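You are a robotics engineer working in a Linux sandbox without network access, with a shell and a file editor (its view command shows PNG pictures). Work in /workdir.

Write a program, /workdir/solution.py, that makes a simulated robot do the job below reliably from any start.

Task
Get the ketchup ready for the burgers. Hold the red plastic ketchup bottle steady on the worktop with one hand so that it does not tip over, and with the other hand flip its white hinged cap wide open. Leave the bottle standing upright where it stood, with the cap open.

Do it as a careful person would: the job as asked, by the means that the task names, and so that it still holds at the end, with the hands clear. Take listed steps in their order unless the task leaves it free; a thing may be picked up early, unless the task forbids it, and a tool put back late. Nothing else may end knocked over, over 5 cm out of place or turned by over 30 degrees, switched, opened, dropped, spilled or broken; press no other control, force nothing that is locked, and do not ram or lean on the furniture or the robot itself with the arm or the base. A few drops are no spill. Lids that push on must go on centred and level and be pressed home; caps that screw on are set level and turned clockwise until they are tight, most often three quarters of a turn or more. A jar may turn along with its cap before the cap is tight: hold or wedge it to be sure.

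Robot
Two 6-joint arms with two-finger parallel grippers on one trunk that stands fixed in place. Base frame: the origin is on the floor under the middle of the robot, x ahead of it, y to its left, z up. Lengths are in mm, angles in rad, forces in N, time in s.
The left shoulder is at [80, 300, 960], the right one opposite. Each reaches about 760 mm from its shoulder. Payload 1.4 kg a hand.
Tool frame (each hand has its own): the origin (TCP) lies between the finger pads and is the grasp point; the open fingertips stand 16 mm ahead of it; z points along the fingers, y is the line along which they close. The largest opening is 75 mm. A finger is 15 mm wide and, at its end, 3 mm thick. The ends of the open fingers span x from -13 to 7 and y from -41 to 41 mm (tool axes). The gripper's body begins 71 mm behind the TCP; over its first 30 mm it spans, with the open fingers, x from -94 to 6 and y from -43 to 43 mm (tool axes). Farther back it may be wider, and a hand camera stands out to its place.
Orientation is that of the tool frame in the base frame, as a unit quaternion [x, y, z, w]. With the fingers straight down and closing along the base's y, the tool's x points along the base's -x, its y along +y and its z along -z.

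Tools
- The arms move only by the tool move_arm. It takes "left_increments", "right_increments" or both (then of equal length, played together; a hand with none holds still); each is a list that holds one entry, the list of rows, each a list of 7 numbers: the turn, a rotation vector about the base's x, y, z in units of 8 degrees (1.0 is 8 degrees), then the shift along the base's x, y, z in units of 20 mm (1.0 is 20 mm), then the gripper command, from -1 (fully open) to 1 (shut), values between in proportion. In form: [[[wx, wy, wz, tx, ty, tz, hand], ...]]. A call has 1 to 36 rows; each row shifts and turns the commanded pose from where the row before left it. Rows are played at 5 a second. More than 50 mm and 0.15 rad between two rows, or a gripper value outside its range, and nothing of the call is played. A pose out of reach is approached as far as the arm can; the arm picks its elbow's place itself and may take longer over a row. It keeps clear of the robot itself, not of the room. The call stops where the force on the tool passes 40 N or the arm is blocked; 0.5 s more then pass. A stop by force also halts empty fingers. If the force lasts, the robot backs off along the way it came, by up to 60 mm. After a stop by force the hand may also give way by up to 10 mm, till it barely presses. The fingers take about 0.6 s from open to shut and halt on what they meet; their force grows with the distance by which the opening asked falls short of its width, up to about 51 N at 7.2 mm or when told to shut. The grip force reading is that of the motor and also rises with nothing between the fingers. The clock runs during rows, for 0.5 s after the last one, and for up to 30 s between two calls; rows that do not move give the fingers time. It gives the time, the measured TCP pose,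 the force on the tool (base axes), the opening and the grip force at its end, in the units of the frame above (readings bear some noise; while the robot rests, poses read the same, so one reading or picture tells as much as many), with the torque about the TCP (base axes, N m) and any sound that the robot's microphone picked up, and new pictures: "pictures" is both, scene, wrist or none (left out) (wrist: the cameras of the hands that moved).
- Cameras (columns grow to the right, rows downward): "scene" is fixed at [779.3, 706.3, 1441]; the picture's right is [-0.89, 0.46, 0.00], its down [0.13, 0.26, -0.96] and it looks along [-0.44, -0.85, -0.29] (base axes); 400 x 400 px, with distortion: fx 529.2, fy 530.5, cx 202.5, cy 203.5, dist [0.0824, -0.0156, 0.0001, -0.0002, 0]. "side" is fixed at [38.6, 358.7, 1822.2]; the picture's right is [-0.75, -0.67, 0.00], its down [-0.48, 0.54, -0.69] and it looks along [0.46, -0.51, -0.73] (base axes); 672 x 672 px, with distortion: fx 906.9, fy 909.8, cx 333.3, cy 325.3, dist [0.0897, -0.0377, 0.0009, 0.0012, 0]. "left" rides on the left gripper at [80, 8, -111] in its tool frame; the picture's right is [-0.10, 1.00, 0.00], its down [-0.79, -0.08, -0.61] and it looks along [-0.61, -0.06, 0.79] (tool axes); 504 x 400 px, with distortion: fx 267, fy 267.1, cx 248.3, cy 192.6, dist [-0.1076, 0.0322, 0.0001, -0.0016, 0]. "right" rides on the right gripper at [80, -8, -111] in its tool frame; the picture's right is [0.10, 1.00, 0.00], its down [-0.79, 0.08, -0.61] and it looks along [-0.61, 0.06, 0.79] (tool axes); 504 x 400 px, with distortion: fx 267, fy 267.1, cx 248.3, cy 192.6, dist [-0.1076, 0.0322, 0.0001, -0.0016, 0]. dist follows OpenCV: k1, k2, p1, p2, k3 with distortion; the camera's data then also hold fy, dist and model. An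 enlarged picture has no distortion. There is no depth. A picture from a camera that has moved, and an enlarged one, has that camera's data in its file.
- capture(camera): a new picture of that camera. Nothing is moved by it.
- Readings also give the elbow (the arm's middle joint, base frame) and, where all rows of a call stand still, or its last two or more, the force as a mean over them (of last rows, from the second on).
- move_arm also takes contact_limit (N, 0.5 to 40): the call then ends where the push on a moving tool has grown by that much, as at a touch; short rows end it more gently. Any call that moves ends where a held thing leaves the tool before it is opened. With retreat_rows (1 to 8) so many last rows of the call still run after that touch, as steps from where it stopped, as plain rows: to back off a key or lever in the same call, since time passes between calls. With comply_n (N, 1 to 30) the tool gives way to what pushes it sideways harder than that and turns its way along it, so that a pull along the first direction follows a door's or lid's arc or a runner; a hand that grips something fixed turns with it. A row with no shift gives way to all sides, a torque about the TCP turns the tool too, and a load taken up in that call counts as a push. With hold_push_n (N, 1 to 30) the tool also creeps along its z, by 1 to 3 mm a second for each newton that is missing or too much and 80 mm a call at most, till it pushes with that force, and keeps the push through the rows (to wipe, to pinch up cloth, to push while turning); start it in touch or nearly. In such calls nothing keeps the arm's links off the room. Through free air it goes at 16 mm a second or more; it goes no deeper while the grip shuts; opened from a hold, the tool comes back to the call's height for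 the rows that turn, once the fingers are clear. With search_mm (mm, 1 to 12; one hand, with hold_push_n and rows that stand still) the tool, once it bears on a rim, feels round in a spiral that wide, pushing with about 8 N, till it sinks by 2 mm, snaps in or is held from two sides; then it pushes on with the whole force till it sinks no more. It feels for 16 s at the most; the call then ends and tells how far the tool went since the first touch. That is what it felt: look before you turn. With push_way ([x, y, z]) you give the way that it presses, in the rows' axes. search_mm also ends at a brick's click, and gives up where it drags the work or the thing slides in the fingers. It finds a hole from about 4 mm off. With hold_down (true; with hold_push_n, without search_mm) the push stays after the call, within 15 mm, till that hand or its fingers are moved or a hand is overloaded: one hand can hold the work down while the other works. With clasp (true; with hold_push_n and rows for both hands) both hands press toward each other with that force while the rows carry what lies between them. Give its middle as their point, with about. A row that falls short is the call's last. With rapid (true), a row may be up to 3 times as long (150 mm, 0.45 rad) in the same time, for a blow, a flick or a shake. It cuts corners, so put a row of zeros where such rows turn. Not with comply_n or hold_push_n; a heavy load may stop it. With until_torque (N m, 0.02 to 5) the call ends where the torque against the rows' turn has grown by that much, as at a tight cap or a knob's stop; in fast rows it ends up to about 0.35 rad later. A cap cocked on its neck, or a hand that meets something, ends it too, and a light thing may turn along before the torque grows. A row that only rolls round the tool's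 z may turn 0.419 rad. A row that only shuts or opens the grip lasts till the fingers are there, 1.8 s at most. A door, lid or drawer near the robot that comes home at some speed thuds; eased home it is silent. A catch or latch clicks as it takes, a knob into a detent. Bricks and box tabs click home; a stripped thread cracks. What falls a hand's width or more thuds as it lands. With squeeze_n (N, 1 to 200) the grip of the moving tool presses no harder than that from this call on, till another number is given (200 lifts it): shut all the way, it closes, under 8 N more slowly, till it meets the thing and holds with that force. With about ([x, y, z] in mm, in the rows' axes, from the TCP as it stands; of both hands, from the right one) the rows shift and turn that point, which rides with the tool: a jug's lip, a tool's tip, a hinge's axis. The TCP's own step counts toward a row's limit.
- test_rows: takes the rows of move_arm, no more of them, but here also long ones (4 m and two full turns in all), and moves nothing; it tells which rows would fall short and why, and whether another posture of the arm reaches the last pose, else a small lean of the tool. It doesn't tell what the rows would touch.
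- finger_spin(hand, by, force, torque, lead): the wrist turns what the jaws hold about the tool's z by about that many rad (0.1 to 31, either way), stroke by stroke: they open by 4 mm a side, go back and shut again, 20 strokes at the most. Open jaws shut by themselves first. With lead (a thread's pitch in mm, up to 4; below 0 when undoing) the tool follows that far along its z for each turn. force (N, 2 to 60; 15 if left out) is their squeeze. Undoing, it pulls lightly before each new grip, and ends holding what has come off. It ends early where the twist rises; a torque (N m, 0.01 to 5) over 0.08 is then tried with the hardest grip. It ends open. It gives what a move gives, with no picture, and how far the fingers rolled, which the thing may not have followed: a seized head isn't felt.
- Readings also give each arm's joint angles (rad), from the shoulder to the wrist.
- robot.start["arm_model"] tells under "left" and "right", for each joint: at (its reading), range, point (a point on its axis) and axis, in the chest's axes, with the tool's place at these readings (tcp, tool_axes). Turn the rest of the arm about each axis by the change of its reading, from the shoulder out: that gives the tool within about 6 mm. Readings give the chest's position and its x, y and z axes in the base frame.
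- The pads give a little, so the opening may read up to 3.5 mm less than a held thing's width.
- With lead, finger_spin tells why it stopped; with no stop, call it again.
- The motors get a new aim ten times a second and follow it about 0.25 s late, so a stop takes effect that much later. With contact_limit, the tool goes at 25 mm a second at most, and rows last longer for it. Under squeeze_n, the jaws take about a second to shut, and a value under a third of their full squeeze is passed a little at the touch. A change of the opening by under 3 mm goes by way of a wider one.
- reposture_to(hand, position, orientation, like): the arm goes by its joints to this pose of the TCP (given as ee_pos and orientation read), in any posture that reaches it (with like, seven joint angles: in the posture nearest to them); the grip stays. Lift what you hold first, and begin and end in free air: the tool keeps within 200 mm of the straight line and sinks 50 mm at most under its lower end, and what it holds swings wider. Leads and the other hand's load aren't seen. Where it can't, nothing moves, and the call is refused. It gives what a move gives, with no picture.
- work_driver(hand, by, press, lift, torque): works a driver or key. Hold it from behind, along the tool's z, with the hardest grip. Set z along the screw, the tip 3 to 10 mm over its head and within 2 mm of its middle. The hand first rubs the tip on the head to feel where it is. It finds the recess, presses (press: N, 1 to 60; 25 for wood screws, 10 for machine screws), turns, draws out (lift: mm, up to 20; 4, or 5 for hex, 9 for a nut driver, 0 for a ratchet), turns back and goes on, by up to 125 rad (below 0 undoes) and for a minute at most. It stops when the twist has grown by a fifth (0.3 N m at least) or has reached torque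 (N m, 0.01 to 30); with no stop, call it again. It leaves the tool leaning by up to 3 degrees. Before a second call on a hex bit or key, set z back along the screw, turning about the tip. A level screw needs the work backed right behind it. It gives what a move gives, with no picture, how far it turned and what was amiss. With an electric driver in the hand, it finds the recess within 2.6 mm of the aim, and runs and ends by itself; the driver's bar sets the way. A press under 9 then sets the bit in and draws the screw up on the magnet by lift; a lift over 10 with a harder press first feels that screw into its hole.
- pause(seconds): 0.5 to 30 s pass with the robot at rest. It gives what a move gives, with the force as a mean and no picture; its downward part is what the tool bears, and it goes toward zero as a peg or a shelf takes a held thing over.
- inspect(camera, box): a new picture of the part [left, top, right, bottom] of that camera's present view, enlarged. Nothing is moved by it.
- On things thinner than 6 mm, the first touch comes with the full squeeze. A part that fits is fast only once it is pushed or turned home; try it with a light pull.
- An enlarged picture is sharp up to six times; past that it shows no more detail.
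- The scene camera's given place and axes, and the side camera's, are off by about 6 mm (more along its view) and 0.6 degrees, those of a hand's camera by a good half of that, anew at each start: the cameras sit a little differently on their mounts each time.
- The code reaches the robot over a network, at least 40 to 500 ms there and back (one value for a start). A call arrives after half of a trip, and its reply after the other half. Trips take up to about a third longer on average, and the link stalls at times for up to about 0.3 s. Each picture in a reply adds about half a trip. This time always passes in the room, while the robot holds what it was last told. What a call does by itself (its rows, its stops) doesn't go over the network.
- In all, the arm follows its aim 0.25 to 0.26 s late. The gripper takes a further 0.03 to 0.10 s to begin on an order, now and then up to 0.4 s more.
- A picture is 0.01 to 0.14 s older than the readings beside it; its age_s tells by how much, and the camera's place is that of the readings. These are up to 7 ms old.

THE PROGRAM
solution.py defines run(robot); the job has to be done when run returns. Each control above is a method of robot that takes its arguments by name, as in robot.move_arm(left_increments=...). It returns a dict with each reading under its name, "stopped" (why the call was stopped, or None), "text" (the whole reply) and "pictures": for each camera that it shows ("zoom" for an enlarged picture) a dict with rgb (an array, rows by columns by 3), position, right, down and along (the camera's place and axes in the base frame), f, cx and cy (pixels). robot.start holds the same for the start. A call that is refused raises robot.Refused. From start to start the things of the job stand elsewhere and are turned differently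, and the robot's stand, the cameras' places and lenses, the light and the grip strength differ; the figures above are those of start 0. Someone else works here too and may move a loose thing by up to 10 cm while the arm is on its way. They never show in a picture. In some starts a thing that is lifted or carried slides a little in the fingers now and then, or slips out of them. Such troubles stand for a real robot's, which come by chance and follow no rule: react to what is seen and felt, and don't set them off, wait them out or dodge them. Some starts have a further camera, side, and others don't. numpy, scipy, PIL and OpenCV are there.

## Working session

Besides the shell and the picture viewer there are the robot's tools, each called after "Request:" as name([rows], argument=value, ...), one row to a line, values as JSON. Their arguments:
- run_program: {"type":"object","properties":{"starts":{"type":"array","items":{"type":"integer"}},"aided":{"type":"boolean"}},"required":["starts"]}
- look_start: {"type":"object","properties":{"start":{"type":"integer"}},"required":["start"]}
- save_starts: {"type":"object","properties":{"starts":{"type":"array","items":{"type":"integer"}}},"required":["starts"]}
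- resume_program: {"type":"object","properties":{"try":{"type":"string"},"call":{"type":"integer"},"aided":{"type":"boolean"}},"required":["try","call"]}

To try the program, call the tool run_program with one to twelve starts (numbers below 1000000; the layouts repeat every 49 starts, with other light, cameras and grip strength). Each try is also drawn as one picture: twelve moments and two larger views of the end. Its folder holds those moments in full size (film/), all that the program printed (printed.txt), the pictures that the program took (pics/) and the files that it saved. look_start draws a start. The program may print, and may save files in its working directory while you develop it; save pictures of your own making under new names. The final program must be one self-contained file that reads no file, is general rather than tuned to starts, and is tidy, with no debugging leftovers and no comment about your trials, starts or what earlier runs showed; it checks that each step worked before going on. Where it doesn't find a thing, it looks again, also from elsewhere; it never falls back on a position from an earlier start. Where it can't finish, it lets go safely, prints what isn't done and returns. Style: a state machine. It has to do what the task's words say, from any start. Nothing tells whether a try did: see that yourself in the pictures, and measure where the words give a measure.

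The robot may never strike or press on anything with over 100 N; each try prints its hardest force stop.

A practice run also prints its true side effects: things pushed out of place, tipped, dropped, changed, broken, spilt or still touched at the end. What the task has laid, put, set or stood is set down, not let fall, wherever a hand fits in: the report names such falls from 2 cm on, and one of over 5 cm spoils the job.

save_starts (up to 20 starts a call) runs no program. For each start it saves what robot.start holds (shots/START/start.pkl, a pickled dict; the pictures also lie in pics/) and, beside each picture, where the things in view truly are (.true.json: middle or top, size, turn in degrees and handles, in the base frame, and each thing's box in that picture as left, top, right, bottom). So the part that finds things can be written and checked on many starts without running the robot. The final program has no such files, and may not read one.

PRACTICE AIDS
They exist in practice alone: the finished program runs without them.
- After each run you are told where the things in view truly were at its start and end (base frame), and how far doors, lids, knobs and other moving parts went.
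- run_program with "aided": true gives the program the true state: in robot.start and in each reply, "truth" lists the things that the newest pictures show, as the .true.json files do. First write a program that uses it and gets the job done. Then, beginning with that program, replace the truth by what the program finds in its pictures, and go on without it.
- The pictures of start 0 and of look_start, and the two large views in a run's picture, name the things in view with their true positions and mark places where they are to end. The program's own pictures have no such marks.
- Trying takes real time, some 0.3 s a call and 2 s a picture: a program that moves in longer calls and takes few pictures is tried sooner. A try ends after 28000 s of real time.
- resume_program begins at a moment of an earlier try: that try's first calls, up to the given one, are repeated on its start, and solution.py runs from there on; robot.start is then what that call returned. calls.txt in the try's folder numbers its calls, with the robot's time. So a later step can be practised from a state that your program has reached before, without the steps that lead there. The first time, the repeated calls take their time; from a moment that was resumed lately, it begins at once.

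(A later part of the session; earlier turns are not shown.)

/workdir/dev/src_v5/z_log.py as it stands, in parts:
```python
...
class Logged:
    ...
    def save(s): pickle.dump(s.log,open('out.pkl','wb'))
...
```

Request:
run_program(starts=[8083,8084,8085,8086,8087,8088,8089,8090,8091,8092,8093,8094])

```text
start 8083: the program ran to its end; ended at 105 s after 92 calls; force stops 0; side effects: none; picture: runs/126_start8083/film.png
truly, at the start (base frame, mm): tomato ketchup bottle middle [627.0, -54.0, 1008.0], turned -126.0 degrees; tomato ketchup bottle flip lid middle [627.0, -54.0, 1110.0], turned to -0.0 degrees (shut 0.0, open 150.0); kitchen roll middle [528.0, -417.0, 1025.0], turned -60.0 degrees; dish brush middle [500.0, -625.0, 930.0], turned -78.0 degrees
truly, at the end (base frame, mm): tomato ketchup bottle middle [629.0, -62.0, 1010.0]; tomato ketchup bottle flip lid middle [660.0, -87.0, 1113.0], turned to 150.0 degrees (shut 0.0, open 150.0); kitchen roll middle [528.0, -417.0, 1025.0], turned -60.0 degrees
truly, parts that move: tomato ketchup bottle flip lid turns from 0 (shut) to 150 (open) degrees: -0 at the start, -0 to 150 on the way, 150 at the end
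Done: the bottle stands in place, its cap about 150 degrees open.

start 8084: the program ran to its end; ended at 106 s after 93 calls; force stops 1, the hardest at 40 N; side effects: none; picture: runs/126_start8084/film.png
truly, at the start (base frame, mm): tomato ketchup bottle middle [486.0, 15.0, 1008.0], turned 31.0 degrees; tomato ketchup bottle flip lid middle [486.0, 15.0, 1110.0], turned to -0.0 degrees (shut 0.0, open 150.0); kitchen roll middle [378.0, -417.0, 1025.0], turned -60.0 degrees; tongs middle [568.0, 566.0, 925.0], turned 92.0 degrees; dish brush middle [350.0, -625.0, 930.0], turned -78.0 degrees; sponge middle [500.0, -680.0, 926.0]; bun top middle [631.0, 282.0, 931.0]
truly, at the end (base frame, mm): tomato ketchup bottle middle [478.0, 22.0, 1010.0]; tomato ketchup bottle flip lid middle [453.0, 52.0, 1113.0], turned to 150.0 degrees (shut 0.0, open 150.0); kitchen roll middle [378.0, -417.0, 1025.0], turned -60.0 degrees; bun top middle [631.0, 169.0, 931.0]; serving platter middle [632.0, 225.0, 920.0], turned -90.0 degrees; bun top middle [631.0, 282.0, 931.0]
truly, parts that move: tomato ketchup bottle flip lid turns from 0 (shut) to 150 (open) degrees: -0 at the start, -0 to 150 on the way, 150 at the end
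Done: the bottle stands in place, its cap about 153 degrees open.

start 8085: the program ran to its end; ended at 132 s after 103 calls; force stops 0; side effects: none; picture: runs/126_start8085/film.png
truly, at the start (base frame, mm): tomato ketchup bottle middle [514.0, 23.0, 1008.0], turned 153.0 degrees; tomato ketchup bottle flip lid middle [514.0, 23.0, 1110.0], turned to -0.0 degrees (shut 0.0, open 150.0); kitchen roll middle [478.0, -517.0, 1025.0], turned -60.0 degrees; tongs middle [668.0, 466.0, 925.0], turned 92.0 degrees; bun top middle [731.0, 182.0, 931.0]
truly, at the end (base frame, mm): tomato ketchup bottle middle [512.0, 22.0, 1010.0]; tomato ketchup bottle flip lid middle [491.0, -12.0, 1113.0], turned to 150.0 degrees (shut 0.0, open 150.0); kitchen roll middle [478.0, -517.0, 1025.0], turned -60.0 degrees
truly, parts that move: tomato ketchup bottle flip lid turns from 0 (shut) to 150 (open) degrees: -0 at the start, -0 to 150 on the way, 150 at the end
Done: the bottle stands in place, its cap about 150 degrees open.

start 8086: the program ran to its end; ended at 161 s after 136 calls; force stops 0; side effects: none; picture: runs/126_start8086/film.png
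truly, at the start (base frame, mm): tomato ketchup bottle middle [579.0, -108.0, 1008.0], turned -1.0 degrees; tomato ketchup bottle flip lid middle [579.0, -108.0, 1110.0], turned to -0.0 degrees (shut 0.0, open 150.0); kitchen roll middle [478.0, -417.0, 1025.0], turned -60.0 degrees; dish brush middle [450.0, -625.0, 930.0], turned -78.0 degrees; bun top middle [731.0, 282.0, 931.0]; serving platter middle [732.0, 225.0, 920.0], turned -90.0 degrees; tongs middle [668.0, 566.0, 925.0], turned 92.0 degrees; bun top middle [731.0, 169.0, 931.0]
truly, at the end (base frame, mm): tomato ketchup bottle middle [564.0, -97.0, 1010.0]; tomato ketchup bottle flip lid middle [563.0, -57.0, 1113.0], turned to 150.0 degrees (shut 0.0, open 150.0); kitchen roll middle [478.0, -417.0, 1025.0], turned -60.0 degrees
truly, parts that move: tomato ketchup bottle flip lid turns from 0 (shut) to 150 (open) degrees: -0 at the start, -0 to 150 on the way, 150 at the end; tap spout turns from -35 (shut) to 35 (open) degrees: 0 at the start, 0 to 0 on the way, 0 at the end; tap lever turns from 0 (shut) to 50 (open) degrees: -0 at the start, -0 to -0 on the way, -0 at the end
Done: the bottle stands in place, its cap about 150 degrees open.

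start 8087: the program ran to its end; ended at 138 s after 124 calls; force stops 2, the hardest at 40 N; side effects: none; picture: runs/126_start8087/film.png
truly, at the start (base frame, mm): tomato ketchup bottle middle [491.0, 28.0, 1008.0], turned -16.0 degrees; tomato ketchup bottle flip lid middle [491.0, 28.0, 1110.0], turned to -0.0 degrees (shut 0.0, open 150.0); kitchen roll middle [478.0, -417.0, 1025.0], turned -60.0 degrees; dish brush middle [450.0, -625.0, 930.0], turned -78.0 degrees; bun top middle [731.0, 282.0, 931.0]; serving platter middle [732.0, 225.0, 920.0], turned -90.0 degrees; tongs middle [668.0, 566.0, 925.0], turned 92.0 degrees; bun top middle [731.0, 169.0, 931.0]
truly, at the end (base frame, mm): tomato ketchup bottle middle [496.0, 38.0, 1010.0]; tomato ketchup bottle flip lid middle [506.0, 76.0, 1113.0], turned to 150.0 degrees (shut 0.0, open 150.0); kitchen roll middle [478.0, -417.0, 1025.0], turned -60.0 degrees
truly, parts that move: tomato ketchup bottle flip lid turns from 0 (shut) to 150 (open) degrees: -0 at the start, -0 to 150 on the way, 150 at the end
Done: the bottle stands in place, its cap about 153 degrees open.

start 8088: the program ran to its end; ended at 104 s after 102 calls; force stops 0; side effects: none; picture: runs/126_start8088/film.png
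truly, at the start (base frame, mm): tomato ketchup bottle middle [463.0, -44.0, 1008.0], turned -18.0 degrees; tomato ketchup bottle flip lid middle [463.0, -44.0, 1110.0], turned to -0.0 degrees (shut 0.0, open 150.0); kitchen roll middle [478.0, -417.0, 1025.0], turned -60.0 degrees; dish brush middle [450.0, -625.0, 930.0], turned -78.0 degrees; bun top middle [731.0, 282.0, 931.0]; serving platter middle [732.0, 225.0, 920.0], turned -90.0 degrees; tongs middle [668.0, 566.0, 925.0], turned 92.0 degrees; bun top middle [731.0, 169.0, 931.0]
truly, at the end (base frame, mm): tomato ketchup bottle middle [473.0, -34.0, 1010.0]; tomato ketchup bottle flip lid middle [482.0, 4.0, 1113.0], turned to 150.0 degrees (shut 0.0, open 150.0); kitchen roll middle [478.0, -417.0, 1025.0], turned -60.0 degrees
truly, parts that move: tomato ketchup bottle flip lid turns from 0 (shut) to 150 (open) degrees: -0 at the start, -0 to 150 on the way, 150 at the end
Done: the bottle stands in place, its cap about 150 degrees open.

start 8089: the program ran to its end; ended at 122 s after 109 calls; force stops 0; side effects: none; picture: runs/126_start8089/film.png
truly, at the start (base frame, mm): tomato ketchup bottle middle [484.0, 46.0, 1008.0], turned 179.0 degrees; tomato ketchup bottle flip lid middle [484.0, 46.0, 1110.0], turned to -0.0 degrees (shut 0.0, open 150.0); kitchen roll middle [528.0, -417.0, 1025.0], turned -60.0 degrees; dish brush middle [500.0, -625.0, 930.0], turned -78.0 degrees
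truly, at the end (base frame, mm): tomato ketchup bottle middle [490.0, 42.0, 1010.0]; tomato ketchup bottle flip lid middle [486.0, 3.0, 1113.0], turned to 150.0 degrees (shut 0.0, open 150.0); kitchen roll middle [528.0, -417.0, 1025.0], turned -60.0 degrees
truly, parts that move: tomato ketchup bottle flip lid turns from 0 (shut) to 150 (open) degrees: -0 at the start, -0 to 150 on the way, 150 at the end
Done: the bottle stands in place, its cap about 144 degrees open.

start 8090: the program ran to its end; ended at 82 s after 62 calls; force stops 2, the hardest at 44 N; side effects: ketchup on the floor; ketchup was pushed out of place; ketchup is still touched; picture: runs/126_start8090/film.png
truly, at the start (base frame, mm): tomato ketchup bottle middle [492.0, 102.0, 1008.0], turned 9.0 degrees; tomato ketchup bottle flip lid middle [492.0, 102.0, 1110.0], turned to -0.0 degrees (shut 0.0, open 150.0); kitchen roll middle [428.0, -417.0, 1025.0], turned -60.0 degrees; dish brush middle [400.0, -625.0, 930.0], turned -78.0 degrees; washing-up liquid middle [410.0, -800.0, 979.0], turned -90.0 degrees; washing-up liquid pump middle [420.0, -800.0, 1079.0], slid to -0.0 (shut 0.0, open 13.0); bun top middle [681.0, 282.0, 931.0]; serving platter middle [682.0, 225.0, 920.0], turned -90.0 degrees; sponge middle [550.0, -680.0, 926.0]; bun top middle [681.0, 169.0, 931.0]; tongs middle [618.0, 566.0, 925.0], turned 92.0 degrees
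truly, at the end (base frame, mm): tomato ketchup bottle middle [287.0, 68.0, 125.0]; tomato ketchup bottle flip lid middle [330.0, 82.0, 216.0], turned to 0.7 degrees (shut 0.0, open 150.0); kitchen roll middle [428.0, -417.0, 1025.0], turned -60.0 degrees; bun top middle [681.0, 169.0, 931.0]
truly, parts that move: tomato ketchup bottle flip lid turns from 0 (shut) to 150 (open) degrees: -0 at the start, -0 to 68.9 on the way, 0.7 at the end; washing-up liquid pump slides from 0 (shut) to 13 (open) mm: -0 at the start, -0 to -0 on the way, -0 at the end
Not done: the fingers did not come off the cap, which is not wide open.

start 8091: the program ran to its end; ended at 106 s after 87 calls; force stops 0; side effects: none; picture: runs/126_start8091/film.png
truly, at the start (base frame, mm): tomato ketchup bottle middle [516.0, 191.0, 1008.0], turned 144.0 degrees; tomato ketchup bottle flip lid middle [516.0, 191.0, 1110.0], turned to -0.0 degrees (shut 0.0, open 150.0); kitchen roll middle [478.0, -367.0, 1025.0], turned -60.0 degrees; serving platter middle [732.0, 275.0, 920.0], turned -90.0 degrees; bun top middle [731.0, 332.0, 931.0]; bun top middle [731.0, 219.0, 931.0]
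truly, at the end (base frame, mm): tomato ketchup bottle middle [519.0, 189.0, 1010.0]; tomato ketchup bottle flip lid middle [495.0, 158.0, 1113.0], turned to 150.0 degrees (shut 0.0, open 150.0); kitchen roll middle [478.0, -367.0, 1025.0], turned -60.0 degrees
truly, parts that move: tomato ketchup bottle flip lid turns from 0 (shut) to 150 (open) degrees: -0 at the start, -0 to 150 on the way, 150 at the end
Done: the bottle stands in place, its cap about 150 degrees open.

start 8092: the program ran to its end; ended at 76 s after 82 calls; force stops 1, the hardest at 40 N; side effects: none; picture: runs/126_start8092/film.png
truly, at the start (base frame, mm): tomato ketchup bottle middle [455.0, -66.0, 1008.0], turned -116.0 degrees; tomato ketchup bottle flip lid middle [455.0, -66.0, 1110.0], turned to -0.0 degrees (shut 0.0, open 150.0); kitchen roll middle [478.0, -417.0, 1025.0], turned -60.0 degrees; dish brush middle [450.0, -625.0, 930.0], turned -78.0 degrees; bun top middle [731.0, 282.0, 931.0]; serving platter middle [732.0, 225.0, 920.0], turned -90.0 degrees; tongs middle [668.0, 566.0, 925.0], turned 92.0 degrees; bun top middle [731.0, 169.0, 931.0]
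truly, at the end (base frame, mm): tomato ketchup bottle middle [456.0, -67.0, 1010.0]; tomato ketchup bottle flip lid middle [490.0, -85.0, 1113.0], turned to 150.0 degrees (shut 0.0, open 150.0); kitchen roll middle [478.0, -417.0, 1025.0], turned -60.0 degrees
truly, parts that move: tomato ketchup bottle flip lid turns from 0 (shut) to 150 (open) degrees: -0 at the start, -0 to 150 on the way, 150 at the end
Done: the bottle stands in place, its cap about 150 degrees open.

start 8093: the program ran to its end; ended at 179 s after 174 calls; force stops 1, the hardest at 40 N; side effects: none; picture: runs/126_start8093/film.png
truly, at the start (base frame, mm): tomato ketchup bottle middle [527.0, 145.0, 1008.0], turned 120.0 degrees; tomato ketchup bottle flip lid middle [527.0, 145.0, 1110.0], turned to -0.0 degrees (shut 0.0, open 150.0); kitchen roll middle [478.0, -367.0, 1025.0], turned -60.0 degrees; dish brush middle [450.0, -575.0, 930.0], turned -78.0 degrees; serving platter middle [732.0, 275.0, 920.0], turned -90.0 degrees; bun top middle [731.0, 332.0, 931.0]; bun top middle [731.0, 219.0, 931.0]
truly, at the end (base frame, mm): tomato ketchup bottle middle [529.0, 147.0, 1010.0]; tomato ketchup bottle flip lid middle [494.0, 128.0, 1113.0], turned to 150.0 degrees (shut 0.0, open 150.0); kitchen roll middle [478.0, -367.0, 1025.0], turned -60.0 degrees
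truly, parts that move: tomato ketchup bottle flip lid turns from 0 (shut) to 150 (open) degrees: -0 at the start, -0 to 150 on the way, 150 at the end
Done: the bottle stands in place, its cap about 150 degrees open.

start 8094: the program ran to its end; ended at 204 s after 160 calls; force stops 0; side effects: none; picture: runs/126_start8094/film.png
truly, at the start (base frame, mm): tomato ketchup bottle middle [490.0, -22.0, 1008.0], turned 37.0 degrees; tomato ketchup bottle flip lid middle [490.0, -22.0, 1110.0], turned to -0.0 degrees (shut 0.0, open 150.0); kitchen roll middle [528.0, -367.0, 1025.0], turned -60.0 degrees; dish brush middle [500.0, -575.0, 930.0], turned -78.0 degrees
truly, at the end (base frame, mm): tomato ketchup bottle middle [489.0, -17.0, 1010.0]; tomato ketchup bottle flip lid middle [465.0, 14.0, 1113.0], turned to 150.0 degrees (shut 0.0, open 150.0); kitchen roll middle [528.0, -367.0, 1025.0], turned -60.0 degrees
truly, parts that move: tomato ketchup bottle flip lid turns from 0 (shut) to 150 (open) degrees: -0 at the start, -0 to 150 on the way, 150 at the end
Done: the bottle stands in place, its cap about 150 degrees open.
```

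View /workdir/runs/126_start8090/film.png

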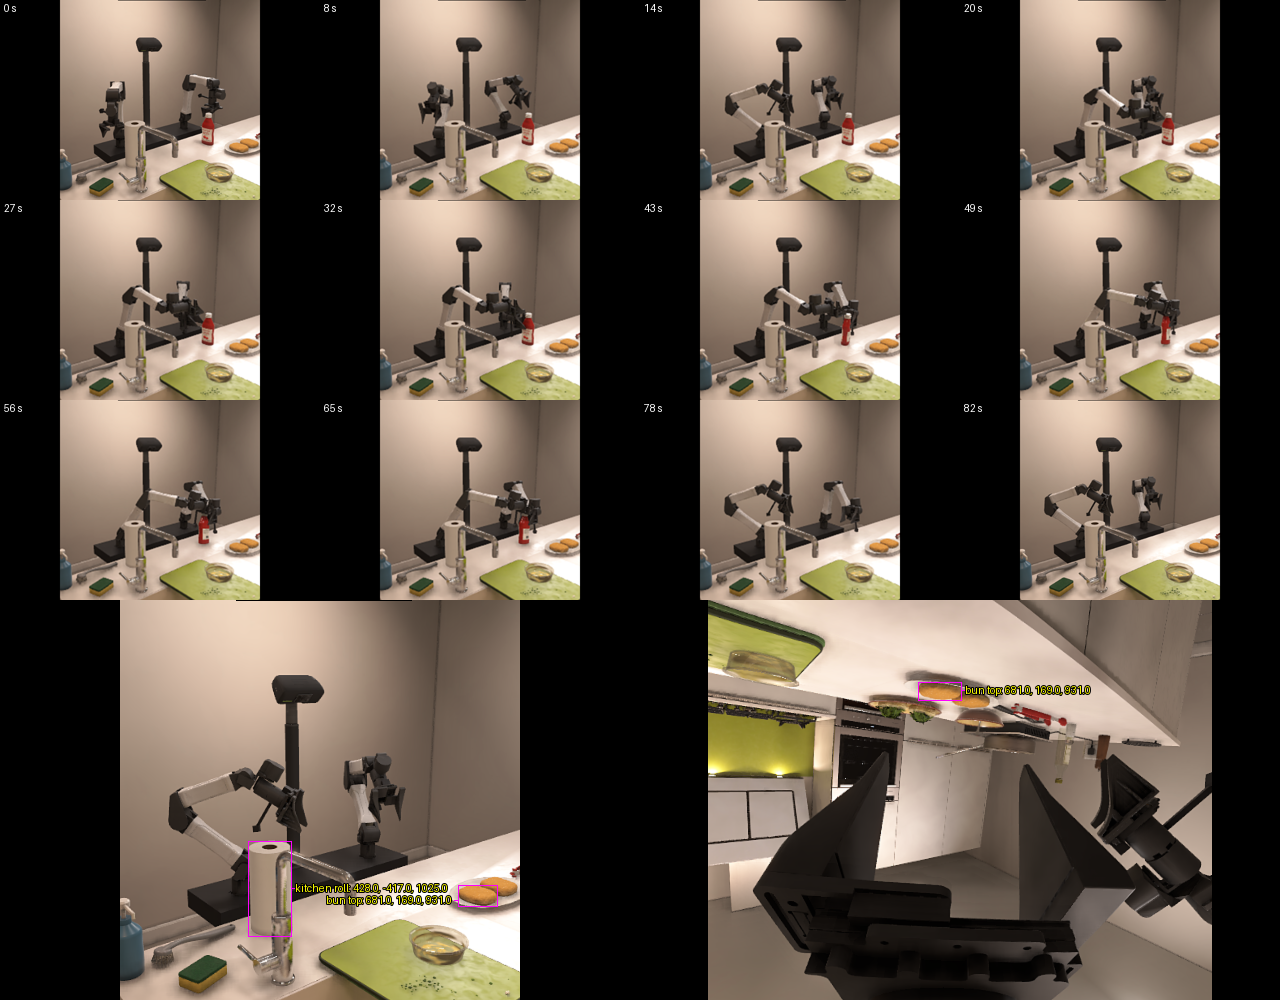

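```bash
cd /workdir && ls runs/126_start8090 runs/126_start8090/film runs/126_start8090/pics && cat runs/126_start8090/printed.txt && cut -c1-400 runs/126_start8090/calls.txt | tail -32; ls dev; cat mkfinal.sh
```

```text
runs/126_start8090:
calls.txt
film
film.png
pics
printed.txt
solution.py

runs/126_start8090/film:
00_0s.png
01_8s.png
02_14s.png
03_20s.png
04_27s.png
05_32s.png
06_43s.png
07_49s.png
08_56s.png
09_65s.png
10_78s.png
11_82s.png

runs/126_start8090/pics:
000_left.json
000_left.png
000_right.json
000_right.png
000_scene.json
000_scene.png
000_side.json
000_side.png
006_scene.json
006_scene.png
008_left.json
008_left.png
009_zoom.json
009_zoom.png
012_right.json
012_right.png
013_zoom.json
013_zoom.png
015_right.json
015_right.png
018_right.json
018_right.png
021_left.json
021_left.png
023_left.json
023_left.png
026_left.json
026_left.png
029_left.json
029_left.png
042_right.json
042_right.png
043_zoom.json
043_zoom.png
047_right.json
047_right.png
048_zoom.json
048_zoom.png
Not done: the fingers did not come off the cap, which is not wide open.
31 39.0 s move_arm
32 39.9 s move_arm
33 40.9 s move_arm
34 41.9 s move_arm
35 42.7 s move_arm
36 42.9 s capture
37 43.1 s inspect
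38 44.8 s move_arm
39 45.6 s move_arm
40 45.7 s capture
41 45.9 s inspect
42 47.2 s move_arm
43 48.9 s move_arm
44 49.6 s move_arm
45 55.7 s move_arm
46 56.5 s move_arm
47 57.3 s move_arm
48 58.1 s move_arm
49 59.0 s move_arm
50 59.8 s move_arm
51 65.4 s move_arm
52 66.2 s move_arm
53 67.1 s move_arm
54 67.9 s move_arm
55 68.8 s move_arm
56 69.6 s move_arm
57 72.6 s move_arm
58 75.4 s move_arm
59 76.6 s move_arm
60 78.0 s move_arm
61 78.8 s move_arm
62 81.7 s move_arm
cast.py
cast2.py
e1.py
e2.py
e2b.py
e3.py
e4.py
e5.py
e6.py
e7.py
e8.py
e9.py
f1.py
f2.py
f3.py
f7025.py
g1.py
g2.py
g3.py
g4.py
g5.py
g6.py
g7.py
g8.py
g9.py
h1.py
h2.py
h3.py
lib.py
lib2.py
m.png
m2.png
pin.pkl
pin.py
sig.py
snap.py
snap2.py
solution_v1.py
solution_v3.py
solution_v4.py
solution_v5.py
solution_v6.py
src_v1
src_v2
src_v3
src_v4
src_v5
vis.py
wbtest.py
zs.py
#!/bin/bash
cat src/a_head.py src/b_vision.py src/c_arm.py src/d_job.py > /tmp/core.py; grep -v 'self.note(\|self.tilt_note(' /tmp/core.py > solution.py; python3 -c "import solution"
```

```bash
cd /workdir && python3 -c "
from PIL import Image
import glob
fs=sorted(glob.glob('runs/126_start8090/film/*.png'))[6:11]
ims=[Image.open(f) for f in fs]
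print(ims[0].size)
w,h=ims[0].size
box=(int(w*0.45),int(h*0.33),int(w*0.95),int(h*0.8))
cs=[i.crop(box).resize((500,470),Image.LANCZOS) for i in ims[:4]]
ps=[Image.open('runs/126_start8090/pics/'+n).convert('RGB').resize((500,470)) for n in ('042_right.png','048_zoom.png')]
m=Image.new('RGB',(1500,940))
for k,c in enumerate(cs+ps): m.paste(c,((k%3)*500,(k//3)*470))
m.save('dev/m.png')
"; ls *.sh; cat mk*.sh; diff <(grep -v 'self.note(\|self.tilt_note(' src/d_job.py) src/d_job.py | head -40; grep -n "note" src/c_arm.py; ls src
```

```text
(640, 400)
mk.sh
mk2.sh
mk3.sh
mkfinal.sh
mkfree.sh
mkx.sh
#!/bin/bash
# mk.sh exp [run with state]
( if [ -n "$2" ]; then python3 -c "print('STATE=',open('runs/$2/state.pkl','rb').read())"; else echo STATE=None; fi; cat dev/sig.py dev/vis.py dev/lib.py dev/lib2.py dev/$1.py ) > solution.py
#!/bin/bash
cat src/a_head.py src/b_vision.py src/c_arm.py src/z_log.py dev/sig.py src/x_base.py src/$1.py > solution.py
#!/bin/bash
cat src/a_head.py src/b_vision.py src/c_arm.py src/d_job.py > /tmp/core.py; cat /tmp/core.py src/z_log.py src/${1:-y_dev}.py > solution.py; python3 -c "import solution"
#!/bin/bash
cat src/a_head.py src/b_vision.py src/c_arm.py src/d_job.py > /tmp/core.py; grep -v 'self.note(\|self.tilt_note(' /tmp/core.py > solution.py; python3 -c "import solution"
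(cat /tmp/core.py src/z_log.py; cat <<'E'

def run(robot):
    r=Logged(robot); A=Arm(r,'right',dict(robot.start)); P0=A.pose; Z=unit(P0.axes[:,2]*[1,1,0]); Y=P0.axes[:,1]
    def st(t):
        T=r.T; x=-np.array(T['lid']['axis']); y=unit(np.cross(UP,x)); c=np.array(T['bottle']['centre']); g=c+.2*(T['lid']['pivot']-20*y-c)
        print(t,I(P0.into(A.pose.place)),'rel',I((g-A.pose.place)@A.pose.axes[:,1:]),'w%.1f %.1fN'%(A.width,A.squeeze),T['bottle'].get('top_z'),end='; ')
    st('')
E
sed 's/^/    /'; echo "    r.save()") > solution.py
#!/bin/bash
cat src/y_dev.py src/y_state.py src/y_res.py src/$1.py > src/y_tmp.py; ./mk3.sh y_tmp
166a167
>             self.note('H%d' % pitch)
173a175
>         self.note('')
188a191
>         self.note('up')
204a208
>             self.note('s')
337a342
>             self.note('turn %d/%d' % (turn[2], rest))
351a357
>             self.tilt_note(bottle)
a_head.py
b_lid.py
b_vision.py
c_arm.py
d_job.py
old_d_job.py
x_1.py
x_2.py
x_3.py
x_base.py
y_dev.py
y_e1.py
y_e2.py
y_e3.py
y_e4.py
y_e5.py
y_pb.py
y_plan.py
y_r1.py
y_r2.py
y_r3.py
y_r4.py
y_r5.py
y_r6.py
y_r7.py
y_r8.py
y_rand.py
y_res.py
y_rg.py
y_rs.py
y_seq.py
y_state.py
y_tmp.py
y_u.py
z_log.py
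```

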